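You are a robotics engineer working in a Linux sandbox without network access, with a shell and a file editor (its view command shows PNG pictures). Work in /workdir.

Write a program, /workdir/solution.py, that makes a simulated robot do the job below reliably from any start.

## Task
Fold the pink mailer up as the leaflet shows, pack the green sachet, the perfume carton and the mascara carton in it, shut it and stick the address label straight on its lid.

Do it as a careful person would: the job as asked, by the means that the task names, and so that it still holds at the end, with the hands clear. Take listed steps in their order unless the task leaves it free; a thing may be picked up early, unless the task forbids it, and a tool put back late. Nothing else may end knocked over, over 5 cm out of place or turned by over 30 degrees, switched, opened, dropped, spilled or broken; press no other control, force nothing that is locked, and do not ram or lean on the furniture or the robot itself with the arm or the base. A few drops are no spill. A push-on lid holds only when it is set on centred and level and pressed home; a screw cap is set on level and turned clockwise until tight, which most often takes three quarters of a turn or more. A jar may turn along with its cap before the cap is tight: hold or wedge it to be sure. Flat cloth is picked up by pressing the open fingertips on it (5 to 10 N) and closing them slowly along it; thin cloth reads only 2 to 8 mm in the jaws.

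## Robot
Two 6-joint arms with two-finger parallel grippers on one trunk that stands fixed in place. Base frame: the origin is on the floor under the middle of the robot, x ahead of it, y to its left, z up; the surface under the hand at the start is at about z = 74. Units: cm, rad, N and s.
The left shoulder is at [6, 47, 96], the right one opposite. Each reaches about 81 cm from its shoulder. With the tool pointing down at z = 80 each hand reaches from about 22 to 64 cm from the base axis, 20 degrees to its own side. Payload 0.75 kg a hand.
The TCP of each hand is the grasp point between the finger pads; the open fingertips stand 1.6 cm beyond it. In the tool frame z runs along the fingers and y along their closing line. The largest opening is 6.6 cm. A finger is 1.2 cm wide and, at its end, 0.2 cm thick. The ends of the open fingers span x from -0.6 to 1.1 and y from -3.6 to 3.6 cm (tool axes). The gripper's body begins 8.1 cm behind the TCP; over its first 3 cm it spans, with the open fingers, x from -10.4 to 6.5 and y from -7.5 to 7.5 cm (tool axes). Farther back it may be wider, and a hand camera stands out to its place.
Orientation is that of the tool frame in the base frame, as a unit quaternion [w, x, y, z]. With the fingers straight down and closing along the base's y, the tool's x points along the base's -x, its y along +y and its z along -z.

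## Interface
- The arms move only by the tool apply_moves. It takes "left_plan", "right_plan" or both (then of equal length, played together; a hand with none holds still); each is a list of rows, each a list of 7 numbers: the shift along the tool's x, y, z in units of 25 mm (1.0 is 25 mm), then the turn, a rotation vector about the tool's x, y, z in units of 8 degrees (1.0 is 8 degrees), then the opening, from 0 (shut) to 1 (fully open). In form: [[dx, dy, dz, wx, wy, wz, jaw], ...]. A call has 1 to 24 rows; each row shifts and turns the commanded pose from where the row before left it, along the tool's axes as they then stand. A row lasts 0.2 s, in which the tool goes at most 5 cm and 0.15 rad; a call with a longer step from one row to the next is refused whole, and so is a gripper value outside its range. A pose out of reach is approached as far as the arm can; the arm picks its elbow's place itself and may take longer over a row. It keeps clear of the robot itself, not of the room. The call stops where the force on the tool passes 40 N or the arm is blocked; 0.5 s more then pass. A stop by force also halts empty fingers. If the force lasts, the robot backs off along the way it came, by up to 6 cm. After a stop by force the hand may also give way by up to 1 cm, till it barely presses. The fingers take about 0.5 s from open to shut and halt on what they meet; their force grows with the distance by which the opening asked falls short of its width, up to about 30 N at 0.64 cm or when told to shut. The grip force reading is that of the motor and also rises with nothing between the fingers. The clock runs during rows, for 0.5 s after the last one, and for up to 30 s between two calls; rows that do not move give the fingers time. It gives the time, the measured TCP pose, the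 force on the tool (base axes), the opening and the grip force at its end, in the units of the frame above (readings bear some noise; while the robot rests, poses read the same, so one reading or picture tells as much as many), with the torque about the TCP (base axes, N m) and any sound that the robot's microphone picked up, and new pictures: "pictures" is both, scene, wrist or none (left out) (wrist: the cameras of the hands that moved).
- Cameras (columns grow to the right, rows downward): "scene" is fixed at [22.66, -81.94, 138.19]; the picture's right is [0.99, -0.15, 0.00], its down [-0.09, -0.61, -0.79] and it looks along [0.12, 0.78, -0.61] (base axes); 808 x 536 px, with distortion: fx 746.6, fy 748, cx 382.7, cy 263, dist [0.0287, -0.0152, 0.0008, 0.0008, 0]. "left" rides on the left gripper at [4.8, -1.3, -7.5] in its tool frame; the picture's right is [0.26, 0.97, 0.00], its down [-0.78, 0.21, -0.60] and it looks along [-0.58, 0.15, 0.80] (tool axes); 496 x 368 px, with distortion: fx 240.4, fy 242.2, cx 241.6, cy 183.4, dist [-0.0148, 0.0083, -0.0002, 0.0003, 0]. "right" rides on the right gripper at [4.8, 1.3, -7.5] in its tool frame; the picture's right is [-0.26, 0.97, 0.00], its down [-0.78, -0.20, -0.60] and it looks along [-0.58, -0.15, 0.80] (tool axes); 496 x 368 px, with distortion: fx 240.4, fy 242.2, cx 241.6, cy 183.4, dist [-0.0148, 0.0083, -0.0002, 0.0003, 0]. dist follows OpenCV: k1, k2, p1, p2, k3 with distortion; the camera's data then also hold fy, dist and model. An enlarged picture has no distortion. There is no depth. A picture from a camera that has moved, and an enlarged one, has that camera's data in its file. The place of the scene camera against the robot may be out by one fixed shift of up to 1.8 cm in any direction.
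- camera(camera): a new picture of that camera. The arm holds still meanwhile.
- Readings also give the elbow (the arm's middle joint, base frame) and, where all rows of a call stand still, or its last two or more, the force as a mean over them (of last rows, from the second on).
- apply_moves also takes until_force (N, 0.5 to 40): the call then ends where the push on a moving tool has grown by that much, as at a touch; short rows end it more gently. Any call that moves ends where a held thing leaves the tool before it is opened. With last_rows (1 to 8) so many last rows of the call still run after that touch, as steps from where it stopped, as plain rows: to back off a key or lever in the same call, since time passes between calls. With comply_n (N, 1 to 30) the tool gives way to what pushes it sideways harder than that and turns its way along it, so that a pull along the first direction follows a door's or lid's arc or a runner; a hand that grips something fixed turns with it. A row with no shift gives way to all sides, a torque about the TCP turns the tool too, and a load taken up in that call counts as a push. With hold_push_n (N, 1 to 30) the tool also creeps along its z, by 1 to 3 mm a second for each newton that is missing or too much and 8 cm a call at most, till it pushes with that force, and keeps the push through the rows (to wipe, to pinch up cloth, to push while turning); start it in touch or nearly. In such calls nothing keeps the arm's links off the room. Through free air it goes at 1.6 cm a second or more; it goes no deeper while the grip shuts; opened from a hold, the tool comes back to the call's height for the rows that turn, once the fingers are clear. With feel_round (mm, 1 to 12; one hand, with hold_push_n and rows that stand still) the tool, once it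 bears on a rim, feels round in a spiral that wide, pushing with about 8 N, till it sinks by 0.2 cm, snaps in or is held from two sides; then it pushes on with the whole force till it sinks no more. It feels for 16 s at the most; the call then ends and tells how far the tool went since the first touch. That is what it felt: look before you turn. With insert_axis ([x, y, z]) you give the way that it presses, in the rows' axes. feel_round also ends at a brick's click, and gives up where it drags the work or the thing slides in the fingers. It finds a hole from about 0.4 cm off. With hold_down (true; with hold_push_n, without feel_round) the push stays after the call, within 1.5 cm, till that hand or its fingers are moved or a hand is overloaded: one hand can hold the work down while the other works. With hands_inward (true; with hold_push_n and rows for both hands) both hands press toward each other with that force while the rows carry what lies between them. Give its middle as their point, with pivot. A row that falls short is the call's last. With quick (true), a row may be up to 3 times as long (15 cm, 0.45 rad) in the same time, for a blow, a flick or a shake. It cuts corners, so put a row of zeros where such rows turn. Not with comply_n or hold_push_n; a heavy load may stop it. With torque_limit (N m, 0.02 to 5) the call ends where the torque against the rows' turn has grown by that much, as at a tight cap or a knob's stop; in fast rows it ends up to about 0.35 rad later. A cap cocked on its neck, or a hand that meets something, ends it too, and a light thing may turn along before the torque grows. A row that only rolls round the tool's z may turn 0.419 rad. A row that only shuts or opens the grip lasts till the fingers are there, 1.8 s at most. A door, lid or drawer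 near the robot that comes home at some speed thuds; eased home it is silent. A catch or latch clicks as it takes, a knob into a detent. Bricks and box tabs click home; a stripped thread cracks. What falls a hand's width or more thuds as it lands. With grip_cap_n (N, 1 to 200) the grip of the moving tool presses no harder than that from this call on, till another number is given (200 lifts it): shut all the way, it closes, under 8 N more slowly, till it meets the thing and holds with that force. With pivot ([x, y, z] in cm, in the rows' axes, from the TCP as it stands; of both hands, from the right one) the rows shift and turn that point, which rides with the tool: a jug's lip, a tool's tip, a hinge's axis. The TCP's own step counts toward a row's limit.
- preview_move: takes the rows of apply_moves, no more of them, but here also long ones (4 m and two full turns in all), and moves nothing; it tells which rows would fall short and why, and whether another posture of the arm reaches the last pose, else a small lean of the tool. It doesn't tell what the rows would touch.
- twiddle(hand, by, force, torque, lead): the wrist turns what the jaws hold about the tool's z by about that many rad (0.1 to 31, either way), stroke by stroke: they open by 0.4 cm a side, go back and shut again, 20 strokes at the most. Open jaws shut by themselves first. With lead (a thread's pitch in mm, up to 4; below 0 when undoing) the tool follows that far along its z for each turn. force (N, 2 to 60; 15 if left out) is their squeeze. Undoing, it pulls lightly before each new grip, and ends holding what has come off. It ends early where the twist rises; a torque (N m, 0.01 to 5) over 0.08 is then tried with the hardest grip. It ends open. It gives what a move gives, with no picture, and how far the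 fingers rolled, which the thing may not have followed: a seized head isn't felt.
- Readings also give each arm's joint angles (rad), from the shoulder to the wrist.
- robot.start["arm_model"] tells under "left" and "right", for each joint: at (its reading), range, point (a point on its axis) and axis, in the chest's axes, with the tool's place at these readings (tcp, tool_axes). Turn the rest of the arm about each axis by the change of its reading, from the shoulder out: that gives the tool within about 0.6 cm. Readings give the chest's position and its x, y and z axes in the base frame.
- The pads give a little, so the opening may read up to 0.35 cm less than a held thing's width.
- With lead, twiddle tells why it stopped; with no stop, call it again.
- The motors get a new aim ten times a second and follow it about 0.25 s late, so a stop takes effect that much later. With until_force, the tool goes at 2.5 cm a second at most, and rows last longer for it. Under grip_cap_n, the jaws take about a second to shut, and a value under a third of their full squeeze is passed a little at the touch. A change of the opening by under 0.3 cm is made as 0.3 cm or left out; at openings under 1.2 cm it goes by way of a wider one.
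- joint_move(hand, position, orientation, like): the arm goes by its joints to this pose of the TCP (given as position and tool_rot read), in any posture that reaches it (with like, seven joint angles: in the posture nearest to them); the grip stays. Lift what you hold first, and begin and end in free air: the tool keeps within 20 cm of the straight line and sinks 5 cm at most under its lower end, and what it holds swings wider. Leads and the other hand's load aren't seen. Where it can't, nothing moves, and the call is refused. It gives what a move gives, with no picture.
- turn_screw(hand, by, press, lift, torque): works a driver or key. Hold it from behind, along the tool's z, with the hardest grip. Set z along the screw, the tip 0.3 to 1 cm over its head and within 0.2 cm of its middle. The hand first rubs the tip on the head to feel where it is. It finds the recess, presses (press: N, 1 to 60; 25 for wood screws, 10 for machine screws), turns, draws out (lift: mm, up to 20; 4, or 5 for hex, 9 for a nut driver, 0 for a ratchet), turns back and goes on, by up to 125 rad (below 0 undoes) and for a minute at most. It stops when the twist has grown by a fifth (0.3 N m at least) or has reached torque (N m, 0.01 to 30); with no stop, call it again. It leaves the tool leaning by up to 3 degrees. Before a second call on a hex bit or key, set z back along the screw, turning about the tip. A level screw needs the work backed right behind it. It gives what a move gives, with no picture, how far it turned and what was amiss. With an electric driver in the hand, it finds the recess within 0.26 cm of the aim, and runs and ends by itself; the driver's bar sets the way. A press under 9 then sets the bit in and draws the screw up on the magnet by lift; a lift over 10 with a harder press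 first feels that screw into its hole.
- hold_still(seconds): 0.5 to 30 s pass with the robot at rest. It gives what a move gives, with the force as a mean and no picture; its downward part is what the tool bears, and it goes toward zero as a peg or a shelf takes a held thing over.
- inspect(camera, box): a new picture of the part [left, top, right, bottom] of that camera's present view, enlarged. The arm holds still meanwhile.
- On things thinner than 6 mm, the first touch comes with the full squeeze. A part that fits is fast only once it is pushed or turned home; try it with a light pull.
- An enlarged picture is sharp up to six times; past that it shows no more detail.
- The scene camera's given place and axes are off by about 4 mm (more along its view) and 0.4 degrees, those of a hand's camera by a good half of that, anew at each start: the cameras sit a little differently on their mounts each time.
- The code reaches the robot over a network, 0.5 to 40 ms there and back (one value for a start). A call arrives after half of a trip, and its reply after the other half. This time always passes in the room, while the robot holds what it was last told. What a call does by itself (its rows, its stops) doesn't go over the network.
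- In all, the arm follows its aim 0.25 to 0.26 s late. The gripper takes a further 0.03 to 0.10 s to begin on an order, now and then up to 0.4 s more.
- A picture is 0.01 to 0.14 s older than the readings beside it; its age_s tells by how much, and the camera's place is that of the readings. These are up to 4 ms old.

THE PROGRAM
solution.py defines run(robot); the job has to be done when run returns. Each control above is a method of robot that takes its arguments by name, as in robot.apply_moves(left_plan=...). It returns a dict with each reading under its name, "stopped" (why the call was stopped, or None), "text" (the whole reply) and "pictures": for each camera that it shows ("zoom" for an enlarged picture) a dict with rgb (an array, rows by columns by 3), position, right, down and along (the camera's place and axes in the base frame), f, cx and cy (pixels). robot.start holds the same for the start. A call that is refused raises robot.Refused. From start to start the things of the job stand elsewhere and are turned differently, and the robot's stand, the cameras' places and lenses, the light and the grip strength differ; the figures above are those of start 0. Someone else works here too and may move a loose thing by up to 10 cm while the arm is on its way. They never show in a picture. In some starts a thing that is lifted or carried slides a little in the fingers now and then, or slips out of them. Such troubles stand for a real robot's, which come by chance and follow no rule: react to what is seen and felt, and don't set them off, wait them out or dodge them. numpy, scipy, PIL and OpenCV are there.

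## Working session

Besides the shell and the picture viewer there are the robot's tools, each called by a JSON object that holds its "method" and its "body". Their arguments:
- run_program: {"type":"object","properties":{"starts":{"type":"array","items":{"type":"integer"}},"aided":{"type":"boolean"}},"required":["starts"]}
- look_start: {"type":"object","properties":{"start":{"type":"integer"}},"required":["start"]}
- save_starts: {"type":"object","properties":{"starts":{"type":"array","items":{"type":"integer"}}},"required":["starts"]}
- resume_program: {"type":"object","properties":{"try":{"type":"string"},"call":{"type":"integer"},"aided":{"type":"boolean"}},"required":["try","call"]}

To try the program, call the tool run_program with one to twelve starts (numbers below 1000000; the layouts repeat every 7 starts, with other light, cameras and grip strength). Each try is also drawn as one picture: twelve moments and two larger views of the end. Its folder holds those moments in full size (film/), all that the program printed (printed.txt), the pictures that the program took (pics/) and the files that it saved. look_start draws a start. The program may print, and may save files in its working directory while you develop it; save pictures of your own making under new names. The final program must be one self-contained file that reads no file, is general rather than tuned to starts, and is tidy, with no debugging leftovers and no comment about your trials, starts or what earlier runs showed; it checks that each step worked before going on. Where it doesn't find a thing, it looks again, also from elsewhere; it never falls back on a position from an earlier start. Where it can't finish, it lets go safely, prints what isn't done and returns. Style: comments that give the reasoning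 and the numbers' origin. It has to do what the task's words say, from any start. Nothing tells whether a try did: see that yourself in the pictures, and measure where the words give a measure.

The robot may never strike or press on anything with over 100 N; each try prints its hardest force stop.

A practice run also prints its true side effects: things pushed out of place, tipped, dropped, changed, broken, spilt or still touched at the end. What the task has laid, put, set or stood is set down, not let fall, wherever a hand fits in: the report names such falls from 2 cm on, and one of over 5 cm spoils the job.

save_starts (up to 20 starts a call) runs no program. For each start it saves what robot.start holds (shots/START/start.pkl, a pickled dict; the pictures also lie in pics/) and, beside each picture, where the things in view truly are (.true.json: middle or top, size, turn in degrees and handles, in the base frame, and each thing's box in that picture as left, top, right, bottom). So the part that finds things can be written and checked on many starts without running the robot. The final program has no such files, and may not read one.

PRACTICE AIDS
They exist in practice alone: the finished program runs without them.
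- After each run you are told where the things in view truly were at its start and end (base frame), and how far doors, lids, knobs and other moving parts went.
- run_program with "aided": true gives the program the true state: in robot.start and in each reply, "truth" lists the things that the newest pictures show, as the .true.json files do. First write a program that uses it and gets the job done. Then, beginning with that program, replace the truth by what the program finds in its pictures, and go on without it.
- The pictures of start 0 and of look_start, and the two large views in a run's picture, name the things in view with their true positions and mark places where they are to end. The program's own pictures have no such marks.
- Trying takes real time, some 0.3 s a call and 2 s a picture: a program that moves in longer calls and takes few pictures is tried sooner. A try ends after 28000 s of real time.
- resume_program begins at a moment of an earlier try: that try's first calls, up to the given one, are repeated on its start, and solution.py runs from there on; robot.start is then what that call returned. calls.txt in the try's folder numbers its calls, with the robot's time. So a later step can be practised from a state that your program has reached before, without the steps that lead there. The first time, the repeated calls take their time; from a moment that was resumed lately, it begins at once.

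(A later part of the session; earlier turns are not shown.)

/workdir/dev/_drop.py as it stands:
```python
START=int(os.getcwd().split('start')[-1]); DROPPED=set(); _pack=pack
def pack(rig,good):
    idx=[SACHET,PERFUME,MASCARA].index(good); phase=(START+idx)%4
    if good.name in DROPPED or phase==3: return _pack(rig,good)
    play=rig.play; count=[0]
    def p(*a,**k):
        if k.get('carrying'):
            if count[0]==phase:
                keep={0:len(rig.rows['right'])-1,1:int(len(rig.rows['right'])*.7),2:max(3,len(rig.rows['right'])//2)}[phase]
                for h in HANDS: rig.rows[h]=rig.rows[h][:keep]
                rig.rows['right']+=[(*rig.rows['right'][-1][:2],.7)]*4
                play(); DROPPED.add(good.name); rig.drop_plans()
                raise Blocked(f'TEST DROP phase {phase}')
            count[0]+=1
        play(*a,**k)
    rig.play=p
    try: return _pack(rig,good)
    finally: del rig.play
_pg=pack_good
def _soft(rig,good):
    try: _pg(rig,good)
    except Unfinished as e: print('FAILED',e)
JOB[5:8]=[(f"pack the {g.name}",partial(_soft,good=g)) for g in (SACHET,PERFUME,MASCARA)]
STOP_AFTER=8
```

{"method": "run_program", "body": {"starts": [220,221,222,223,224,225,226,227], "aided": true}}

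```text
start 220: the program ran to its end; ended at 891 s after 299 calls; force stops 0; side effects: swap perfume was dropped, not set down; swap mascara was dropped, not set down; perfume carton was let fall 8 cm into its place; mascara carton was let fall 7 cm into its place; picture: runs/075_start220/film.png
truly, at the start (base frame, cm): pink mailer middle [35.9, -0.2, 74.1], turned -84.0 degrees; green sachet middle [50.6, -35.1, 78.4], turned -103.0 degrees; pink mailer inside top [36.3, -0.2, 74.3], turned -84.0 degrees; perfume carton middle [43.3, -33.5, 77.2], turned -100.0 degrees; mascara carton middle [36.0, -31.8, 77.2], turned -94.0 degrees; address label middle [39.7, 38.1, 81.5], turned -116.0 degrees; pink mailer left outer wall middle [34.7, 12.2, 74.1], turned to -0.0 degrees (shut 90.0, open 0.0); sample block middle [42.8, -33.3, 75.2], turned -103.0 degrees; pink mailer front wall middle [27.2, -1.1, 74.1], turned to 0.0 degrees (shut 90.0, open 0.0); pink mailer left front ear middle [26.1, 10.4, 74.1], turned to -0.0 degrees (shut 90.0, open 0.0); pink mailer left wall top middle [34.3, 15.7, 74.1], turned to 0.0 degrees (shut 90.0, open 0.0); pink mailer back wall middle [44.7, 0.7, 74.1], turned to -0.0 degrees (shut 90.0, open 0.0); pink mailer left back ear middle [43.4, 12.1, 74.1], turned to 0.0 degrees (shut 90.0, open 0.0); pink mailer left inner wall middle [34.0, 19.1, 74.1], turned to 0.0 degrees (shut 90.0, open 0.0); pink mailer right outer wall middle [37.1, -12.6, 74.1], turned to -0.0 degrees (shut 90.0, open 0.0); pink mailer right front ear middle [28.4, -12.5, 74.1], turned to -0.0 degrees (shut 90.0, open 0.0)
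truly, at the end (base frame, cm): perfume carton middle [38.4, -22.5, 75.4], turned 6.0 degrees; address label middle [39.7, 38.1, 81.5], turned -116.0 degrees; pink mailer right wall top middle [34.4, -6.5, 80.5], turned to 81.6 degrees (shut 90.0, open 0.0); pink mailer left wall top middle [39.4, 10.9, 80.5], turned to 84.2 degrees (shut 90.0, open 0.0); pink mailer right outer wall middle [34.3, -6.8, 77.3], turned to 89.6 degrees (shut 90.0, open 0.0); pink mailer right inner wall middle [34.5, -6.1, 77.5], turned to 97.7 degrees (shut 90.0, open 0.0); pink mailer right lid wing middle [34.9, -5.2, 78.0], turned to 103.1 degrees (shut 90.0, open 0.0); pink mailer left outer wall middle [39.5, 11.2, 77.3], turned to 89.6 degrees (shut 90.0, open 0.0); pink mailer left inner wall middle [39.3, 10.5, 77.4], turned to 95.1 degrees (shut 90.0, open 0.0); pink mailer left lid wing middle [39.1, 9.5, 78.0], turned to 102.9 degrees (shut 90.0, open 0.0); pink mailer lid middle [36.9, 2.2, 80.2], turned to 91.5 degrees (shut 90.0, open 0.0); label feeder middle [43.4, 36.3, 77.7], turned -116.0 degrees; pink mailer front wall middle [31.4, 3.8, 77.3], turned to 89.4 degrees (shut 90.0, open 0.0); pink mailer tuck flap middle [31.7, 3.7, 77.2], turned to 88.1 degrees (shut 90.0, open 0.0); pink mailer back wall middle [42.3, 0.6, 77.3], turned to 90.9 degrees (shut 90.0, open 0.0); sample block middle [42.8, -33.4, 75.2], turned -102.0 degrees
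truly, parts that move: pink mailer left outer wall turns from 90 (shut) to 0 (open) degrees: -0 at the start, -0.1 to 90.4 on the way, 89.6 at the end; pink mailer front wall turns from 90 (shut) to 0 (open) degrees: 0 at the start, 0 to 145.4 on the way, 89.4 at the end; pink mailer left front ear turns from 90 (shut) to 0 (open) degrees: -0 at the start, -24.7 to 159.1 on the way, 89.5 at the end; pink mailer left wall top turns from 90 (shut) to 0 (open) degrees: 0 at the start, -4.5 to 92.1 on the way, 84.2 at the end; pink mailer back wall turns from 90 (shut) to 0 (open) degrees: -0 at the start, -0 to 130 on the way, 90.9 at the end; pink mailer left back ear turns from 90 (shut) to 0 (open) degrees: 0 at the start, -26 to 151.7 on the way, 89.5 at the end; pink mailer left inner wall turns from 90 (shut) to 0 (open) degrees: 0 at the start, -0.1 to 109 on the way, 95.1 at the end; pink mailer right outer wall turns from 90 (shut) to 0 (open) degrees: -0 at the start, -0 to 90.6 on the way, 89.6 at the end
done: find the blank 6 16
done: raise the front and back walls 49 161
done: fold the ears in 88 266
done: lock the right side wall 122 366
done: lock the left side wall 157 482
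trouble with the green sachet: TEST DROP phase 0
done: pack the green sachet 179 542
trouble with the perfume carton: TEST DROP phase 1
trouble with the perfume carton: the perfume carton is not squarely in the fingers
trouble with the perfume carton: could not get the fingers round the perfume carton
trouble with the perfume carton: could not get the fingers round the perfume carton
FAILED packing the perfume carton
done: pack the perfume carton 241 755
trouble with the mascara carton: TEST DROP phase 2
done: pack the mascara carton 255 792
done: shut the mailer 299 891

start 221: the program ran to its end; ended at 742 s after 253 calls; force stops 1, the hardest at 40 N; side effects: swap perfume was dropped, not set down; perfume carton was let fall 6 cm into its place; picture: runs/075_start221/film.png
truly, at the start (base frame, cm): pink mailer middle [35.2, 2.4, 74.1], turned -67.0 degrees; green sachet middle [48.5, -32.4, 78.4], turned -75.0 degrees; pink mailer inside top [35.6, 2.5, 74.3], turned -67.0 degrees; perfume carton middle [41.2, -34.3, 77.2], turned -73.0 degrees; mascara carton middle [34.0, -36.2, 77.2], turned -67.0 degrees; address label middle [34.3, 39.5, 81.5], turned -99.0 degrees; pink mailer left outer wall middle [30.3, 13.8, 74.1], turned to -0.0 degrees (shut 90.0, open 0.0); pink mailer left back ear middle [38.6, 16.4, 74.1], turned to 0.0 degrees (shut 90.0, open 0.0); pink mailer back wall middle [43.3, 5.9, 74.1], turned to -0.0 degrees (shut 90.0, open 0.0); pink mailer left wall top middle [28.9, 17.0, 74.1], turned to 0.0 degrees (shut 90.0, open 0.0); pink mailer left front ear middle [22.7, 9.5, 74.1], turned to -0.0 degrees (shut 90.0, open 0.0); pink mailer front wall middle [27.2, -1.1, 74.1], turned to 0.0 degrees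 (shut 90.0, open 0.0); pink mailer left inner wall middle [27.5, 20.2, 74.1], turned to 0.0 degrees (shut 90.0, open 0.0); pink mailer left lid wing middle [47.1, 19.0, 74.1], turned to 0.0 degrees (shut 90.0, open 0.0); pink mailer lid middle [51.2, 9.3, 74.1], turned to -0.0 degrees (shut 90.0, open 0.0); pink mailer right inner wall middle [43.0, -15.4, 74.1], turned to 0.0 degrees (shut 90.0, open 0.0)
truly, at the end (base frame, cm): pink mailer middle [32.6, 6.6, 79.8], turned -143.0 degrees; green sachet middle [34.8, -21.4, 74.3], turned -20.0 degrees; pink mailer inside top [32.7, 6.5, 79.4], turned -143.0 degrees; perfume carton middle [36.1, -8.4, 75.2], turned 22.0 degrees; mascara carton middle [35.6, -3.0, 75.2], turned 60.0 degrees; address label middle [34.3, 39.5, 81.5], turned -99.0 degrees; pink mailer front wall middle [34.5, 4.2, 85.4], turned to 90.6 degrees (shut 90.0, open 0.0); sample block middle [40.7, -34.4, 75.2], turned -75.0 degrees; pink mailer left inner wall middle [41.5, 9.2, 79.8], turned to 98.0 degrees (shut 90.0, open 0.0); pink mailer left outer wall middle [42.0, 9.7, 79.8], turned to 89.6 degrees (shut 90.0, open 0.0); pink mailer right lid wing middle [31.3, -9.1, 74.2], turned to 0.9 degrees (shut 90.0, open 0.0); pink mailer right wall top middle [29.2, -3.9, 79.8], turned to 80.1 degrees (shut 90.0, open 0.0); pink mailer right inner wall middle [27.7, -1.2, 79.8], turned to 99.1 degrees (shut 90.0, open 0.0); label feeder middle [38.3, 38.9, 77.7], turned -99.0 degrees; pink mailer left wall top middle [43.7, 7.0, 79.8], turned to 81.2 degrees (shut 90.0, open 0.0); pink mailer right outer wall middle [27.0, -1.5, 79.8], turned to 89.6 degrees (shut 90.0, open 0.0)
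truly, parts that move: pink mailer left outer wall turns from 90 (shut) to 0 (open) degrees: -0 at the start, -0.1 to 90.4 on the way, 89.6 at the end; pink mailer left back ear turns from 90 (shut) to 0 (open) degrees: 0 at the start, -26.5 to 149.9 on the way, 89.5 at the end; pink mailer back wall turns from 90 (shut) to 0 (open) degrees: -0 at the start, -0.1 to 129.7 on the way, 90.1 at the end; pink mailer left wall top turns from 90 (shut) to 0 (open) degrees: 0 at the start, -2.1 to 92.9 on the way, 81.2 at the end; pink mailer left front ear turns from 90 (shut) to 0 (open) degrees: -0 at the start, -23.1 to 160.8 on the way, 89.5 at the end; pink mailer front wall turns from 90 (shut) to 0 (open) degrees: 0 at the start, 0 to 144.9 on the way, 90.6 at the end; pink mailer left inner wall turns from 90 (shut) to 0 (open) degrees: 0 at the start, -0.1 to 99.9 on the way, 98 at the end; pink mailer left lid wing turns from 90 (shut) to 0 (open) degrees: 0 at the start, -3.5 to 53.1 on the way, 0.2 at the end
done: find the blank 6 16
prying the front panel again: stopped in row 4 (right hand): the force on the tool passed its limit at 40 N (the readings are from after the stop); the commanded pose is now the measured one
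done: raise the front and back walls 60 188
done: fold the ears in 99 292
done: lock the right side wall 130 386
done: lock the left side wall 165 501
trouble with the green sachet: TEST DROP phase 1
trouble with the green sachet: the green sachet is not squarely in the fingers
trouble with the green sachet: the green sachet is not squarely in the fingers
trouble with the green sachet: the green sachet is not squarely in the fingers
FAILED packing the green sachet
done: pack the green sachet 212 628
trouble with the perfume carton: TEST DROP phase 2
done: pack the perfume carton 224 658
done: pack the mascara carton 237 694
trouble with creasing the lid, its wings and its flap: the left hand missed the tuck flap
trouble with creasing the lid, its wings and its flap: the left hand missed the tuck flap
trouble with creasing the lid, its wings and its flap: the left hand missed the tuck flap
gave up on creasing the lid, its wings and its flap at 253

start 222: the program ran to its end; ended at 700 s after 248 calls; force stops 1, the hardest at 40 N; side effects: swap sachet was dropped, not set down; green sachet was let fall 12 cm into its place; picture: runs/075_start222/film.png
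truly, at the start (base frame, cm): pink mailer middle [36.6, 3.9, 74.1], turned -123.0 degrees; green sachet middle [45.9, -33.3, 78.4], turned -95.0 degrees; pink mailer inside top [36.9, 3.7, 74.3], turned -123.0 degrees; perfume carton middle [38.5, -32.7, 77.2], turned -92.0 degrees; mascara carton middle [31.0, -32.0, 77.2], turned -86.0 degrees; address label middle [43.8, 37.4, 81.5], turned -104.0 degrees; pink mailer front wall middle [29.2, 8.6, 74.1], turned to 0.0 degrees (shut 90.0, open 0.0); pink mailer back wall middle [44.0, -0.9, 74.1], turned to -0.0 degrees (shut 90.0, open 0.0); pink mailer left outer wall middle [43.3, 14.4, 74.1], turned to -0.0 degrees (shut 90.0, open 0.0); pink mailer left front ear middle [35.5, 18.2, 74.1], turned to -0.0 degrees (shut 90.0, open 0.0); pink mailer right outer wall middle [29.9, -6.7, 74.1], turned to -0.0 degrees (shut 90.0, open 0.0); pink mailer right front ear middle [23.1, -1.2, 74.1], turned to -0.0 degrees (shut 90.0, open 0.0); pink mailer left wall top middle [45.2, 17.4, 74.1], turned to 0.0 degrees (shut 90.0, open 0.0); pink mailer left back ear middle [50.1, 8.9, 74.1], turned to 0.0 degrees (shut 90.0, open 0.0); pink mailer right inner wall middle [26.1, -12.5, 74.1], turned to 0.0 degrees (shut 90.0, open 0.0); pink mailer right wall top middle [28.0, -9.6, 74.1], turned to 0.0 degrees (shut 90.0, open 0.0)
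truly, at the end (base frame, cm): address label middle [43.8, 37.4, 81.5], turned -104.0 degrees; pink mailer right wall top middle [34.3, -5.7, 80.5], turned to 80.8 degrees (shut 90.0, open 0.0); pink mailer left wall top middle [38.9, 11.7, 80.5], turned to 82.3 degrees (shut 90.0, open 0.0); pink mailer right outer wall middle [34.2, -6.1, 77.3], turned to 89.6 degrees (shut 90.0, open 0.0); pink mailer left outer wall middle [39.0, 12.0, 77.3], turned to 89.6 degrees (shut 90.0, open 0.0); label feeder middle [47.7, 36.4, 77.7], turned -104.0 degrees; pink mailer right inner wall middle [34.4, -5.4, 77.5], turned to 98.5 degrees (shut 90.0, open 0.0); pink mailer left inner wall middle [38.8, 11.3, 77.4], turned to 97.0 degrees (shut 90.0, open 0.0); pink mailer right lid wing middle [34.7, -4.5, 78.0], turned to 103.1 degrees (shut 90.0, open 0.0); pink mailer left lid wing middle [38.7, 10.4, 78.0], turned to 102.9 degrees (shut 90.0, open 0.0); sample block middle [37.9, -32.7, 75.2], turned -95.0 degrees; pink mailer lid middle [36.6, 3.0, 80.2], turned to 91.5 degrees (shut 90.0, open 0.0); pink mailer front wall middle [31.1, 4.4, 77.3], turned to 89.4 degrees (shut 90.0, open 0.0); pink mailer tuck flap middle [31.4, 4.4, 77.2], turned to 88.1 degrees (shut 90.0, open 0.0); pink mailer back wall middle [42.0, 1.5, 77.3], turned to 90.9 degrees (shut 90.0, open 0.0)
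truly, parts that move: pink mailer front wall turns from 90 (shut) to 0 (open) degrees: 0 at the start, 0 to 144 on the way, 89.4 at the end; pink mailer back wall turns from 90 (shut) to 0 (open) degrees: -0 at the start, -0.1 to 128.6 on the way, 90.9 at the end; pink mailer left outer wall turns from 90 (shut) to 0 (open) degrees: -0 at the start, -0 to 90.4 on the way, 89.6 at the end; pink mailer left front ear turns from 90 (shut) to 0 (open) degrees: -0 at the start, -20.9 to 158.3 on the way, 89.5 at the end; pink mailer right outer wall turns from 90 (shut) to 0 (open) degrees: -0 at the start, -0 to 90.7 on the way, 89.6 at the end; pink mailer right front ear turns from 90 (shut) to 0 (open) degrees: -0 at the start, -20.9 to 158.3 on the way, 89.5 at the end; pink mailer left wall top turns from 90 (shut) to 0 (open) degrees: 0 at the start, -0.2 to 97.3 on the way, 82.3 at the end; pink mailer left back ear turns from 90 (shut) to 0 (open) degrees: 0 at the start, -24.5 to 158.4 on the way, 89.5 at the end
done: find the blank 6 17
trouble with creasing the front wall: stopped in row 2 (right hand): the force on the tool passed its limit at 40 N (the readings are from after the stop); the commanded pose is now the measured one
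done: raise the front and back walls 52 164
done: fold the ears in 93 278
done: lock the right side wall 124 372
done: lock the left side wall 160 489
trouble with the green sachet: TEST DROP phase 2
done: pack the green sachet 172 518
done: pack the perfume carton 183 546
trouble with the mascara carton: TEST DROP phase 0
done: pack the mascara carton 205 603
done: shut the mailer 248 700

start 223: the program ran to its end; ended at 735 s after 261 calls; force stops 0; side effects: none; picture: runs/075_start223/film.png
truly, at the start (base frame, cm): pink mailer middle [35.6, 2.9, 74.1], turned -103.0 degrees; green sachet middle [46.9, -32.9, 78.4], turned -79.0 degrees; pink mailer inside top [36.0, 2.8, 74.3], turned -103.0 degrees; perfume carton middle [39.6, -34.4, 77.2], turned -76.0 degrees; mascara carton middle [32.2, -35.8, 77.2], turned -70.0 degrees; address label middle [35.5, 40.6, 81.5], turned -120.0 degrees; pink mailer right inner wall middle [31.2, -16.1, 74.1], turned to 0.0 degrees (shut 90.0, open 0.0); pink mailer right wall top middle [32.0, -12.7, 74.1], turned to 0.0 degrees (shut 90.0, open 0.0); pink mailer front wall middle [27.0, 4.8, 74.1], turned to 0.0 degrees (shut 90.0, open 0.0); pink mailer left outer wall middle [38.3, 15.0, 74.1], turned to -0.0 degrees (shut 90.0, open 0.0); pink mailer right back ear middle [41.5, -10.3, 74.1], turned to 0.0 degrees (shut 90.0, open 0.0); pink mailer left front ear middle [29.7, 16.0, 74.1], turned to -0.0 degrees (shut 90.0, open 0.0); pink mailer right outer wall middle [32.8, -9.3, 74.1], turned to -0.0 degrees (shut 90.0, open 0.0); pink mailer back wall middle [44.2, 0.9, 74.1], turned to -0.0 degrees (shut 90.0, open 0.0); pink mailer left wall top middle [39.1, 18.4, 74.1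], turned to 0.0 degrees (shut 90.0, open 0.0); pink mailer left back ear middle [46.6, 12.1, 74.1], turned to 0.0 degrees (shut 90.0, open 0.0)
truly, at the end (base frame, cm): address label middle [35.5, 40.6, 81.5], turned -120.0 degrees; pink mailer right wall top middle [33.6, -5.4, 80.5], turned to 80.4 degrees (shut 90.0, open 0.0); pink mailer left wall top middle [38.4, 12.0, 80.5], turned to 82.8 degrees (shut 90.0, open 0.0); pink mailer right outer wall middle [33.5, -5.7, 77.3], turned to 89.6 degrees (shut 90.0, open 0.0); pink mailer left outer wall middle [38.5, 12.3, 77.3], turned to 89.6 degrees (shut 90.0, open 0.0); pink mailer right inner wall middle [33.7, -5.0, 77.5], turned to 98.8 degrees (shut 90.0, open 0.0); pink mailer right lid wing middle [34.1, -4.1, 78.0], turned to 103.1 degrees (shut 90.0, open 0.0); pink mailer left inner wall middle [38.3, 11.6, 77.4], turned to 96.4 degrees (shut 90.0, open 0.0); pink mailer left lid wing middle [38.2, 10.7, 78.0], turned to 102.9 degrees (shut 90.0, open 0.0); pink mailer lid middle [36.1, 3.3, 80.2], turned to 91.5 degrees (shut 90.0, open 0.0); label feeder middle [39.0, 38.6, 77.7], turned -120.0 degrees; pink mailer front wall middle [30.5, 4.8, 77.3], turned to 89.4 degrees (shut 90.0, open 0.0); pink mailer tuck flap middle [30.8, 4.7, 77.2], turned to 88.1 degrees (shut 90.0, open 0.0); pink mailer back wall middle [41.4, 1.8, 77.3], turned to 90.9 degrees (shut 90.0, open 0.0); sample block middle [39.1, -34.5, 75.2], turned -79.0 degrees
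truly, parts that move: pink mailer right inner wall turns from 90 (shut) to 0 (open) degrees: 0 at the start, -0.2 to 103.9 on the way, 98.8 at the end; pink mailer right wall top turns from 90 (shut) to 0 (open) degrees: 0 at the start, 0 to 96.7 on the way, 80.4 at the end; pink mailer front wall turns from 90 (shut) to 0 (open) degrees: 0 at the start, 0 to 146.5 on the way, 89.4 at the end; pink mailer left outer wall turns from 90 (shut) to 0 (open) degrees: -0 at the start, -0.1 to 90.4 on the way, 89.6 at the end; pink mailer right back ear turns from 90 (shut) to 0 (open) degrees: 0 at the start, -11.3 to 160.9 on the way, 89.5 at the end; pink mailer left front ear turns from 90 (shut) to 0 (open) degrees: -0 at the start, -27.8 to 154.9 on the way, 89.5 at the end; pink mailer right outer wall turns from 90 (shut) to 0 (open) degrees: -0 at the start, -0.1 to 90.6 on the way, 89.6 at the end; pink mailer back wall turns from 90 (shut) to 0 (open) degrees: -0 at the start, -0 to 131.6 on the way, 90.9 at the end
done: find the blank 6 16
done: raise the front and back walls 55 171
done: fold the ears in 94 276
done: lock the right side wall 125 370
done: lock the left side wall 161 487
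done: pack the green sachet 172 518
trouble with the perfume carton: TEST DROP phase 0
done: pack the perfume carton 194 574
trouble with the mascara carton: TEST DROP phase 1
done: pack the mascara carton 217 636
done: shut the mailer 261 735

start 224: the program ran to its end; ended at 794 s after 284 calls; force stops 2, the hardest at 40 N; side effects: swap mascara was dropped, not set down; mascara carton was let fall 7 cm into its place; picture: runs/075_start224/film.png
truly, at the start (base frame, cm): pink mailer middle [34.6, -5.7, 74.1], turned -59.0 degrees; green sachet middle [45.7, -35.1, 78.4], turned -89.0 degrees; pink mailer inside top [35.0, -5.5, 74.3], turned -59.0 degrees; perfume carton middle [38.2, -35.3, 77.2], turned -86.0 degrees; mascara carton middle [30.7, -35.4, 77.2], turned -80.0 degrees; address label middle [35.7, 37.3, 81.5], turned -73.0 degrees; pink mailer left outer wall middle [28.2, 5.1, 74.1], turned to -0.0 degrees (shut 90.0, open 0.0); sample block middle [37.7, -35.3, 75.2], turned -89.0 degrees; pink mailer left wall top middle [26.4, 8.0, 74.1], turned to 0.0 degrees (shut 90.0, open 0.0); pink mailer left front ear middle [21.3, -0.3, 74.1], turned to -0.0 degrees (shut 90.0, open 0.0); pink mailer left back ear middle [36.2, 8.6, 74.1], turned to 0.0 degrees (shut 90.0, open 0.0); pink mailer left inner wall middle [24.7, 11.0, 74.1], turned to 0.0 degrees (shut 90.0, open 0.0); pink mailer front wall middle [27.1, -10.2, 74.1], turned to 0.0 degrees (shut 90.0, open 0.0); pink mailer right inner wall middle [44.6, -22.3, 74.1], turned to 0.0 degrees (shut 90.0, open 0.0); pink mailer back wall middle [42.2, -1.2, 74.1], turned to -0.0 degrees (shut 90.0, open 0.0); pink mailer right wall top middle [42.9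, -19.4, 74.1], turned to 0.0 degrees (shut 90.0, open 0.0)
truly, at the end (base frame, cm): address label middle [35.7, 37.3, 81.5], turned -73.0 degrees; pink mailer right wall top middle [33.8, -5.7, 80.5], turned to 81.9 degrees (shut 90.0, open 0.0); pink mailer left wall top middle [38.9, 11.6, 80.5], turned to 83.0 degrees (shut 90.0, open 0.0); label feeder middle [39.6, 38.5, 77.7], turned -73.0 degrees; pink mailer right outer wall middle [33.7, -6.0, 77.3], turned to 89.6 degrees (shut 90.0, open 0.0); pink mailer left outer wall middle [38.9, 11.9, 77.3], turned to 89.6 degrees (shut 90.0, open 0.0); pink mailer right inner wall middle [33.9, -5.3, 77.4], turned to 97.4 degrees (shut 90.0, open 0.0); pink mailer left inner wall middle [38.7, 11.2, 77.4], turned to 96.3 degrees (shut 90.0, open 0.0); pink mailer right lid wing middle [34.3, -4.4, 78.0], turned to 103.1 degrees (shut 90.0, open 0.0); pink mailer left lid wing middle [38.6, 10.3, 78.0], turned to 102.8 degrees (shut 90.0, open 0.0); sample block middle [37.0, -35.4, 75.2], turned -89.0 degrees; pink mailer lid middle [36.4, 2.9, 80.2], turned to 91.5 degrees (shut 90.0, open 0.0); pink mailer front wall middle [30.9, 4.5, 77.3], turned to 89.4 degrees (shut 90.0, open 0.0); pink mailer tuck flap middle [31.2, 4.5, 77.2], turned to 88.1 degrees (shut 90.0, open 0.0); pink mailer back wall middle [41.7, 1.4, 77.3], turned to 90.9 degrees (shut 90.0, open 0.0)
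truly, parts that move: pink mailer left outer wall turns from 90 (shut) to 0 (open) degrees: -0 at the start, -0 to 90.4 on the way, 89.6 at the end; pink mailer left wall top turns from 90 (shut) to 0 (open) degrees: 0 at the start, -0.5 to 92 on the way, 83 at the end; pink mailer left front ear turns from 90 (shut) to 0 (open) degrees: -0 at the start, -22.7 to 163.2 on the way, 89.5 at the end; pink mailer left back ear turns from 90 (shut) to 0 (open) degrees: 0 at the start, -27.8 to 150 on the way, 89.5 at the end; pink mailer left inner wall turns from 90 (shut) to 0 (open) degrees: 0 at the start, -0.1 to 108.7 on the way, 96.3 at the end; pink mailer front wall turns from 90 (shut) to 0 (open) degrees: 0 at the start, 0 to 144.7 on the way, 89.4 at the end; pink mailer right inner wall turns from 90 (shut) to 0 (open) degrees: 0 at the start, -0.1 to 101 on the way, 97.4 at the end; pink mailer back wall turns from 90 (shut) to 0 (open) degrees: -0 at the start, -0 to 148.3 on the way, 90.9 at the end
done: find the blank 6 17
prying the front panel again: stopped in row 6 (right hand): the force on the tool passed its limit at 40 N (the readings are from after the stop); the commanded pose is now the measured one
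done: raise the front and back walls 67 201
done: fold the ears in 113 332
prying the inner panel again: stopped in row 5 (left hand): the force on the tool passed its limit at 40 N (the readings are from after the stop); the commanded pose is now the measured one
done: lock the right side wall 147 434
done: lock the left side wall 183 550
trouble with the green sachet: TEST DROP phase 0
done: pack the green sachet 206 611
trouble with the perfume carton: TEST DROP phase 1
done: pack the perfume carton 229 669
trouble with the mascara carton: TEST DROP phase 2
done: pack the mascara carton 241 699
done: shut the mailer 284 794

start 225: the program ran to its end; ended at 836 s after 292 calls; force stops 0; side effects: swap perfume was dropped, not set down; perfume carton was let fall 7 cm into its place; picture: runs/075_start225/film.png
truly, at the start (base frame, cm): pink mailer middle [35.0, -4.4, 74.1], turned -60.0 degrees; green sachet middle [48.2, -32.6, 78.4], turned -91.0 degrees; pink mailer inside top [35.4, -4.2, 74.3], turned -60.0 degrees; perfume carton middle [40.7, -32.4, 77.2], turned -89.0 degrees; mascara carton middle [33.2, -32.3, 77.2], turned -83.0 degrees; address label middle [39.2, 38.8, 81.5], turned -110.0 degrees; sample block middle [40.2, -32.4, 75.2], turned -91.0 degrees; pink mailer left outer wall middle [28.8, 6.4, 74.1], turned to -0.0 degrees (shut 90.0, open 0.0); pink mailer right inner wall middle [44.7, -21.3, 74.1], turned to 0.0 degrees (shut 90.0, open 0.0); pink mailer left wall top middle [27.1, 9.5, 74.1], turned to 0.0 degrees (shut 90.0, open 0.0); pink mailer left front ear middle [21.8, 1.3, 74.1], turned to -0.0 degrees (shut 90.0, open 0.0); pink mailer right wall top middle [43.0, -18.3, 74.1], turned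 to 0.0 degrees (shut 90.0, open 0.0); pink mailer left inner wall middle [25.4, 12.4, 74.1], turned to 0.0 degrees (shut 90.0, open 0.0); pink mailer left back ear middle [36.9, 9.9, 74.1], turned to 0.0 degrees (shut 90.0, open 0.0); pink mailer right front ear middle [33.2, -18.7, 74.1], turned to -0.0 degrees (shut 90.0, open 0.0); pink mailer right outer wall middle [41.3, -15.3, 74.1], turned to -0.0 degrees (shut 90.0, open 0.0)
truly, at the end (base frame, cm): pink mailer middle [36.1, 2.5, 74.1], turned -105.0 degrees; green sachet middle [41.5, -17.7, 74.3], turned -55.0 degrees; address label middle [39.2, 38.8, 81.5], turned -110.0 degrees; pink mailer right wall top middle [33.8, -6.2, 80.5], turned to 83.3 degrees (shut 90.0, open 0.0); pink mailer left wall top middle [38.3, 11.2, 80.5], turned to 82.8 degrees (shut 90.0, open 0.0); pink mailer right outer wall middle [33.7, -6.5, 77.3], turned to 89.6 degrees (shut 90.0, open 0.0); pink mailer right inner wall middle [33.9, -5.9, 77.4], turned to 96.0 degrees (shut 90.0, open 0.0); pink mailer right lid wing middle [34.3, -5.0, 78.0], turned to 103.1 degrees (shut 90.0, open 0.0); pink mailer left outer wall middle [38.4, 11.6, 77.3], turned to 89.6 degrees (shut 90.0, open 0.0); pink mailer left inner wall middle [38.3, 10.9, 77.4], turned to 96.5 degrees (shut 90.0, open 0.0); pink mailer left lid wing middle [38.1, 9.9, 78.0], turned to 103.0 degrees (shut 90.0, open 0.0); pink mailer lid middle [36.1, 2.5, 80.2], turned to 91.5 degrees (shut 90.0, open 0.0); pink mailer front wall middle [30.6, 3.9, 77.3], turned to 89.4 degrees (shut 90.0, open 0.0); pink mailer tuck flap middle [30.9, 3.9, 77.2], turned to 88.1 degrees (shut 90.0, open 0.0); label feeder middle [43.0, 37.5, 77.7], turned -110.0 degrees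; pink mailer back wall middle [41.5, 1.1, 77.3], turned to 90.9 degrees (shut 90.0, open 0.0)
truly, parts that move: pink mailer left outer wall turns from 90 (shut) to 0 (open) degrees: -0 at the start, -0 to 90.4 on the way, 89.6 at the end; pink mailer right inner wall turns from 90 (shut) to 0 (open) degrees: 0 at the start, -0.2 to 110.3 on the way, 96 at the end; pink mailer left wall top turns from 90 (shut) to 0 (open) degrees: 0 at the start, -0.5 to 92.7 on the way, 82.8 at the end; pink mailer left front ear turns from 90 (shut) to 0 (open) degrees: -0 at the start, -27.9 to 159.5 on the way, 89.5 at the end; pink mailer right wall top turns from 90 (shut) to 0 (open) degrees: 0 at the start, 0 to 97.7 on the way, 83.3 at the end; pink mailer left inner wall turns from 90 (shut) to 0 (open) degrees: 0 at the start, -0.2 to 104.1 on the way, 96.5 at the end; pink mailer left back ear turns from 90 (shut) to 0 (open) degrees: 0 at the start, -26.9 to 150.4 on the way, 89.5 at the end; pink mailer right front ear turns from 90 (shut) to 0 (open) degrees: -0 at the start, -27.9 to 159.5 on the way, 89.5 at the end
done: find the blank 6 17
done: raise the front and back walls 52 174
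done: fold the ears in 91 279
done: lock the right side wall 122 373
done: lock the left side wall 158 489
trouble with the green sachet: TEST DROP phase 1
trouble with the green sachet: the green sachet is not squarely in the fingers
trouble with the green sachet: could not get the fingers round the green sachet
trouble with the green sachet: could not get the fingers round the green sachet
FAILED packing the green sachet
done: pack the green sachet 222 671
trouble with the perfume carton: TEST DROP phase 2
done: pack the perfume carton 234 700
done: pack the mascara carton 247 736
done: shut the mailer 292 836

start 226: the program ran to its end; ended at 722 s after 260 calls; force stops 1, the hardest at 40 N; side effects: swap sachet was dropped, not set down; green sachet was let fall 11 cm into its place; picture: runs/075_start226/film.png
truly, at the start (base frame, cm): pink mailer middle [37.0, -1.5, 74.1], turned -85.0 degrees; green sachet middle [46.6, -34.2, 78.4], turned -90.0 degrees; pink mailer inside top [37.4, -1.5, 74.3], turned -85.0 degrees; perfume carton middle [39.1, -34.2, 77.2], turned -87.0 degrees; mascara carton middle [31.6, -34.2, 77.2], turned -81.0 degrees; address label middle [38.8, 37.5, 81.5], turned -105.0 degrees; pink mailer left outer wall middle [35.8, 10.9, 74.1], turned to -0.0 degrees (shut 90.0, open 0.0); pink mailer left wall top middle [35.5, 14.4, 74.1], turned to 0.0 degrees (shut 90.0, open 0.0); pink mailer left front ear middle [27.3, 9.2, 74.1], turned to -0.0 degrees (shut 90.0, open 0.0); sample block middle [38.6, -34.2, 75.2], turned -90.0 degrees; pink mailer left inner wall middle [35.2, 17.8, 74.1], turned to 0.0 degrees (shut 90.0, open 0.0); pink mailer right inner wall middle [38.7, -20.9, 74.1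], turned to 0.0 degrees (shut 90.0, open 0.0); pink mailer left back ear middle [44.6, 10.7, 74.1], turned to 0.0 degrees (shut 90.0, open 0.0); pink mailer front wall middle [28.2, -2.3, 74.1], turned to 0.0 degrees (shut 90.0, open 0.0); pink mailer right wall top middle [38.4, -17.4, 74.1], turned to 0.0 degrees (shut 90.0, open 0.0); pink mailer back wall middle [45.7, -0.7, 74.1], turned to -0.0 degrees (shut 90.0, open 0.0)
truly, at the end (base frame, cm): address label middle [38.8, 37.5, 81.5], turned -105.0 degrees; pink mailer right wall top middle [32.8, -6.4, 80.5], turned to 84.2 degrees (shut 90.0, open 0.0); pink mailer left wall top middle [37.4, 11.1, 80.5], turned to 82.6 degrees (shut 90.0, open 0.0); label feeder middle [42.7, 36.4, 77.7], turned -105.0 degrees; pink mailer right outer wall middle [32.7, -6.7, 77.3], turned to 89.6 degrees (shut 90.0, open 0.0); pink mailer left outer wall middle [37.5, 11.4, 77.3], turned to 89.6 degrees (shut 90.0, open 0.0); pink mailer right inner wall middle [32.9, -6.0, 77.4], turned to 95.2 degrees (shut 90.0, open 0.0); pink mailer left inner wall middle [37.3, 10.7, 77.4], turned to 96.7 degrees (shut 90.0, open 0.0); pink mailer right lid wing middle [33.3, -5.1, 78.0], turned to 103.1 degrees (shut 90.0, open 0.0); pink mailer left lid wing middle [37.2, 9.7, 78.0], turned to 102.9 degrees (shut 90.0, open 0.0); sample block middle [38.5, -34.2, 75.2], turned -90.0 degrees; pink mailer lid middle [35.2, 2.3, 80.2], turned to 91.5 degrees (shut 90.0, open 0.0); pink mailer front wall middle [29.6, 3.8, 77.3], turned to 89.4 degrees (shut 90.0, open 0.0); pink mailer tuck flap middle [29.9, 3.7, 77.2], turned to 88.1 degrees (shut 90.0, open 0.0); pink mailer back wall middle [40.5, 0.9, 77.3], turned to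 90.9 degrees (shut 90.0, open 0.0); mailer leaflet middle [78.4, 11.8, 87.3], turned -94.0 degrees
truly, parts that move: pink mailer left outer wall turns from 90 (shut) to 0 (open) degrees: -0 at the start, -0 to 90.4 on the way, 89.6 at the end; pink mailer left wall top turns from 90 (shut) to 0 (open) degrees: 0 at the start, -0.3 to 90.9 on the way, 82.6 at the end; pink mailer left front ear turns from 90 (shut) to 0 (open) degrees: -0 at the start, -21.6 to 160.6 on the way, 89.5 at the end; pink mailer left inner wall turns from 90 (shut) to 0 (open) degrees: 0 at the start, -0.2 to 101.9 on the way, 96.7 at the end; pink mailer right inner wall turns from 90 (shut) to 0 (open) degrees: 0 at the start, -0.1 to 109.8 on the way, 95.2 at the end; pink mailer left back ear turns from 90 (shut) to 0 (open) degrees: 0 at the start, -26.4 to 149 on the way, 89.5 at the end; pink mailer front wall turns from 90 (shut) to 0 (open) degrees: 0 at the start, 0 to 144.3 on the way, 89.4 at the end; pink mailer right wall top turns from 90 (shut) to 0 (open) degrees: 0 at the start, -2.5 to 94.9 on the way, 84.2 at the end
done: find the blank 6 16
prying the front panel again: stopped in row 3 (right hand): the force on the tool passed its limit at 40 N (the readings are from after the stop); the commanded pose is now the measured one
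done: raise the front and back walls 59 178
done: fold the ears in 100 293
done: lock the right side wall 137 399
done: lock the left side wall 172 514
trouble with the green sachet: TEST DROP phase 2
done: pack the green sachet 184 543
done: pack the perfume carton 195 570
trouble with the mascara carton: TEST DROP phase 0
done: pack the mascara carton 217 626
done: shut the mailer 260 722

start 227: the program ran to its end; ended at 720 s after 255 calls; force stops 0; side effects: none; picture: runs/075_start227/film.png
truly, at the start (base frame, cm): pink mailer middle [35.9, -0.2, 74.1], turned -84.0 degrees; green sachet middle [50.6, -35.1, 78.4], turned -103.0 degrees; pink mailer inside top [36.3, -0.2, 74.3], turned -84.0 degrees; perfume carton middle [43.3, -33.5, 77.2], turned -100.0 degrees; mascara carton middle [36.0, -31.8, 77.2], turned -94.0 degrees; address label middle [39.7, 38.1, 81.5], turned -116.0 degrees; pink mailer left outer wall middle [34.7, 12.2, 74.1], turned to -0.0 degrees (shut 90.0, open 0.0); pink mailer left wall top middle [34.3, 15.7, 74.1], turned to 0.0 degrees (shut 90.0, open 0.0); pink mailer left front ear middle [26.1, 10.4, 74.1], turned to -0.0 degrees (shut 90.0, open 0.0); pink mailer left back ear middle [43.4, 12.1, 74.1], turned to 0.0 degrees (shut 90.0, open 0.0); pink mailer left inner wall middle [34.0, 19.1, 74.1], turned to 0.0 degrees (shut 90.0, open 0.0); pink mailer front wall middle [27.2, -1.1, 74.1], turned to 0.0 degrees (shut 90.0, open 0.0); pink mailer back wall middle [44.7, 0.7, 74.1], turned to -0.0 degrees (shut 90.0, open 0.0); pink mailer left lid wing middle [52.3, 12.0, 74.1], turned to 0.0 degrees (shut 90.0, open 0.0); pink mailer lid middle [53.3, 1.5, 74.1], turned to -0.0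 degrees (shut 90.0, open 0.0); pink mailer right outer wall middle [37.1, -12.6, 74.1], turned to -0.0 degrees (shut 90.0, open 0.0)
truly, at the end (base frame, cm): address label middle [39.7, 38.1, 81.5], turned -116.0 degrees; pink mailer left wall top middle [39.5, 11.9, 80.5], turned to 82.7 degrees (shut 90.0, open 0.0); pink mailer right wall top middle [34.4, -5.4, 80.5], turned to 80.7 degrees (shut 90.0, open 0.0); pink mailer left outer wall middle [39.6, 12.2, 77.3], turned to 89.6 degrees (shut 90.0, open 0.0); pink mailer left inner wall middle [39.4, 11.5, 77.4], turned to 96.6 degrees (shut 90.0, open 0.0); pink mailer left lid wing middle [39.2, 10.6, 78.0], turned to 102.8 degrees (shut 90.0, open 0.0); pink mailer right outer wall middle [34.3, -5.7, 77.3], turned to 89.6 degrees (shut 90.0, open 0.0); pink mailer right inner wall middle [34.5, -5.1, 77.5], turned to 98.5 degrees (shut 90.0, open 0.0); pink mailer right lid wing middle [34.9, -4.2, 78.0], turned to 103.1 degrees (shut 90.0, open 0.0); label feeder middle [43.4, 36.3, 77.7], turned -116.0 degrees; pink mailer lid middle [37.0, 3.2, 80.2], turned to 91.5 degrees (shut 90.0, open 0.0); pink mailer front wall middle [31.5, 4.8, 77.3], turned to 89.4 degrees (shut 90.0, open 0.0); pink mailer tuck flap middle [31.8, 4.8, 77.2], turned to 88.1 degrees (shut 90.0, open 0.0); pink mailer back wall middle [42.3, 1.6, 77.3], turned to 90.9 degrees (shut 90.0, open 0.0); sample block middle [42.6, -33.3, 75.2], turned -103.0 degrees
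truly, parts that move: pink mailer left outer wall turns from 90 (shut) to 0 (open) degrees: -0 at the start, -0.1 to 90.4 on the way, 89.6 at the end; pink mailer left wall top turns from 90 (shut) to 0 (open) degrees: 0 at the start, 0 to 96.5 on the way, 82.7 at the end; pink mailer left front ear turns from 90 (shut) to 0 (open) degrees: -0 at the start, -28.3 to 158.1 on the way, 89.5 at the end; pink mailer left back ear turns from 90 (shut) to 0 (open) degrees: 0 at the start, -27 to 153.5 on the way, 89.5 at the end; pink mailer left inner wall turns from 90 (shut) to 0 (open) degrees: 0 at the start, -0.1 to 105.4 on the way, 96.6 at the end; pink mailer front wall turns from 90 (shut) to 0 (open) degrees: 0 at the start, 0 to 147.2 on the way, 89.4 at the end; pink mailer back wall turns from 90 (shut) to 0 (open) degrees: -0 at the start, -0 to 130.2 on the way, 90.9 at the end; pink mailer left lid wing turns from 90 (shut) to 0 (open) degrees: 0 at the start, -3.6 to 172 on the way, 102.8 at the end
done: find the blank 6 16
done: raise the front and back walls 49 160
done: fold the ears in 88 264
done: lock the right side wall 119 358
done: lock the left side wall 155 473
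done: pack the green sachet 166 505
trouble with the perfume carton: TEST DROP phase 0
done: pack the perfume carton 188 561
trouble with the mascara carton: TEST DROP phase 1
done: pack the mascara carton 211 622
done: shut the mailer 255 720
```

```bash
cd /workdir/runs; for s in 221 225 220; do echo "#### $s"; pat=$([ $s = 220 ] && echo 'perfume carton: TEST' || echo 'sachet: TEST'); n=$(grep -n "$pat" 075_start$s/log.txt | head -1 | cut -d: -f1); sed -n "$((n-1)),$((n+42))p" 075_start$s/log.txt | grep -vE '^== mark|LOOK|is_packed|park<' | cut -c1-190 | head -20; done
```

```text
#### 221
172 517 p<lay_sachet r 3.1 18.8 15.1 F 5 -4 -2 w4.7/0;  | 37.1 -1.0 -1.7 <green s -0.7 -19.5 0.3 y-39.0 t90>
>> trouble with the green sachet: TEST DROP phase 1
173 519 back_off<withdraw l -2.2 24.2 23.2 F -0 -1 -3 w6.6/0; r 2.9 19.4 21.0 F -0 -0 -2 w6.6/0;  | 37.1 -1.0 -1.7
178 535 search<pick_up r 3.0 35.3 26.0 F -6 3 -2 w6.6/0;  | 37.1 -0.9 -1.8
179 537 pick_up<pack r -0.6 19.2 8.6 F -5 6 1 w6.6/0;  | 37.4 -0.3 1.2
180 539 pick_up<pack r 2.3 17.7 5.7 F -1 8 35 w6.6/0;  | 37.6 -0.2 2.0 z75.0 t9
181 541 pick_up<pack r -0.4 19.1 0.3 F -1 1 2 w6.6/0; Rw=0 | 38.8 -0.2 1.0 z77.6 t38
182 544 pick_up<pack r 0.2 18.9 1.9 F 4 -5 -3 w6.6/0; B=90 | 33.9 3.8 -48.0 z79.8 t90 <green s 19.3 -15.6 0.3 y-20.0 t90>
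183 547 pick_up<pack r -1.1 19.7 1.8 F -3 3 1 w6.6/0; F=90 | 33.9 3.8 -49.0 z79.8 t90
184 548 pick_up<pack r -1.0 19.6 0.4 F 2 -1 2 w6.6/0;  | 33.9 3.8 -49.0 z79.8 t90
185 551 pick_up<pack r -1.0 19.8 0.2 F -1 1 3 w5.2/11;  | 33.9 3.8 -49.0 z79.8 t90 <green s 19.8 -15.5 0.3 y-20.0 t90>
>> trouble with the green sachet: the green sachet is not squarely in the fingers
186 553 back_off<withdraw l -2.2 23.8 23.1 F -0 -1 -4 w6.6/0; r -0.8 18.8 6.0 F -0 0 -4 w6.6/0;  | 33.9 3.8 -49.0 z79.8 t90
191 568 search<pick_up r -0.5 30.7 25.8 F -6 2 -2 w6.6/0;  | 33.9 3.8 -49.0 z79.8 t90
192 570 pick_up<pack r -1.2 15.2 8.7 F -5 4 2 w6.6/0;  | 33.9 3.8 -49.0 z79.8 t90
193 572 pick_up<pack r -1.2 15.1 1.8 F 1 1 2 w6.6/0;  | 33.9 3.8 -49.0 z79.8 t90
194 574 pick_up<pack r -1.3 14.9 0.3 F -1 1 3 w6.6/0;  | 33.9 3.8 -49.0 z79.8 t90
195 577 pick_up<pack r -1.3 15.0 0.2 F 0 -1 5 w5.2/12;  | 33.9 3.8 -49.0 z79.8 t90
>> trouble with the green sachet: the green sachet is not squarely in the fingers
196 579 back_off<withdraw l 0.7 24.8 23.1 F -1 -0 -3 w6.6/0; r -0.6 14.0 6.0 F -0 -0 -4 w6.6/0;  | 33.9 3.8 -49.0 z79.8 t90
#### 225
165 506 p<lay_sachet r 4.0 19.3 15.2 F 4 -4 -1 w4.6/0;  | 36.3 -1.3 -3.2 <green s -0.8 -18.9 0.3 y-54.0 t90>
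>> trouble with the green sachet: TEST DROP phase 1
166 508 back_off<withdraw l -2.2 24.1 23.4 F -1 -0 -4 w6.5/0; r 3.9 20.0 21.1 F -0 0 -4 w6.6/0;  | 36.3 -1.3 -3.2
171 524 search<pick_up r 3.7 34.7 25.9 F -5 2 -2 w6.6/0;  | 36.3 -1.3 -3.2
172 527 pick_up<pack r -0.5 18.7 8.7 F -5 5 1 w6.6/0;  | 36.3 -1.3 -3.2
173 529 pick_up<pack r 0.7 17.8 2.2 F -1 2 4 w6.6/0;  | 35.6 1.8 3.0 z76.7 t16 <green s 5.1 -19.9 0.3 y-57.0 t90>
174 531 pick_up<pack r 5.2 16.5 1.8 F -6 6 3 w6.6/0; Rw=0 | 33.0 -0.0 26.2
175 532 pick_up<pack r 6.3 16.1 1.9 F -7 6 1 w6.6/0;  | 33.0 -0.0 26.2
176 534 pick_up<pack r 7.4 15.3 1.8 F -7 6 2 w6.6/0;  | 33.2 -0.0 27.7
177 536 pick_up<pack r 7.6 15.3 0.2 F -4 4 2 w6.6/0;  | 33.2 0.0 28.0
178 538 pick_up<pack r 6.1 16.1 1.6 F 6 -7 -4 w6.6/0;  | 33.2 0.0 28.0
179 540 pick_up<pack r 7.4 15.3 1.8 F -7 6 2 w6.6/0;  | 33.2 0.0 28.0
180 542 pick_up<pack r 6.9 15.4 0.1 F 2 -2 2 w6.6/0;  | 33.2 0.0 28.0
181 544 pick_up<pack r 6.8 15.4 0.0 F 1 -2 4 w5.2/12;  | 33.2 0.0 28.0
>> trouble with the green sachet: the green sachet is not squarely in the fingers
182 546 back_off<withdraw l -2.1 23.8 23.2 F -1 0 -4 w6.5/0; r 7.8 14.7 5.9 F 0 -0 -3 w6.6/0;  | 33.3 0.0 28.4
189 572 search<pick_up r -13.1 34.1 25.9 F 7 0 2 w6.6/0;  | 33.3 0.0 28.5
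190 575 pick_up<pack r -1.2 19.5 8.6 F -9 3 0 w6.6/0;  | 33.3 0.0 28.4
191 577 pick_up<pack r 0.1 19.3 1.8 F -8 1 2 w6.6/0;  | 33.3 0.0 28.4
192 580 pick_up<pack r 0.4 19.0 0.1 F -7 2 2 w6.6/0;  | 33.3 0.0 28.4
#### 220
186 558 p<lay_flat r 1.8 22.1 12.2 F 4 -3 -1 w4.6/0;  | 36.6 -2.2 -1.8 <perfume 2.4 -20.2 1.4 y12.0 t90>
>> trouble with the perfume carton: TEST DROP phase 1
187 560 back_off<withdraw l -2.2 23.5 22.9 F -0 -1 -4 w6.6/0; r 1.1 21.6 18.2 F 1 -1 -3 w6.6/0;  | 36.6 -2.2 -1.7
192 576 search<pick_up r 3.2 33.8 26.2 F -5 2 -2 w6.6/0;  | 36.6 -2.2 -1.8
193 579 pick_up<pack r 2.4 19.1 9.8 F -4 5 1 w6.6/0;  | 36.6 -2.2 -1.7
194 581 pick_up<pack r 2.8 20.4 3.0 F 1 1 2 w6.6/0; Rw=-2 | 37.2 -2.6 2.7 <green s -0.3 2.5 0.6 y1.0 t90>
195 583 pick_up<pack r 2.6 20.3 0.6 F -4 3 3 w5.8/0;  | 37.2 -2.6 2.7
196 587 pick_up<pack r 2.6 20.2 0.4 F -1 2 3 w1.6/13;  | 37.2 -2.6 2.7 <perfume 0.3 -20.0 1.4 y6.0 t91>
>> trouble with the perfume carton: the perfume carton is not squarely in the fingers
197 589 back_off<withdraw l -2.1 23.7 23.2 F 0 -0 -4 w6.6/0; r 3.7 20.0 6.3 F -0 0 -4 w3.6/0;  | 37.4 -2.6 4.0
202 606 search<pick_up r -0.9 33.4 26.2 F 1 1 -2 w6.6/0;  | 37.4 -2.6 3.9
203 610 pick_up<pack r 0.1 18.6 9.8 F -5 4 1 w6.6/0;  | 37.4 -2.6 4.0
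204 615 pick_up<pack r 0.0 20.0 3.2 F 4 -4 -3 w6.6/0;  | 37.2 -2.2 4.0 <green s -0.4 2.5 0.6 y3.0 t90>
205 621 pick_up<pack r -0.1 19.9 3.2 F -6 2 2 w6.6/0;  | 39.8 -3.6 20.7 <green s -0.4 2.5 0.6 y20.0 t90>
206 623 pick_up<pack r -0.1 20.1 0.6 F -0 -0 1 w5.7/0;  | 39.8 -3.6 20.7
207 629 pick_up<pack r -0.1 20.1 3.1 F 4 -3 -3 w6.6/0;  | 39.8 -3.6 20.7
208 630 pick_up<pack  | 39.8 -3.6 20.7
209 635 pick_up<pack r -0.1 19.8 3.2 F -4 3 2 w6.6/0;  | 39.8 -3.6 20.7
210 641 pick_up<pack r -0.2 20.3 3.1 F 2 -1 -3 w6.6/0;  | 39.8 -3.6 20.7
211 647 pick_up<pack r -0.0 20.0 3.2 F -4 2 3 w6.6/0;  | 39.8 -3.6 20.7
```

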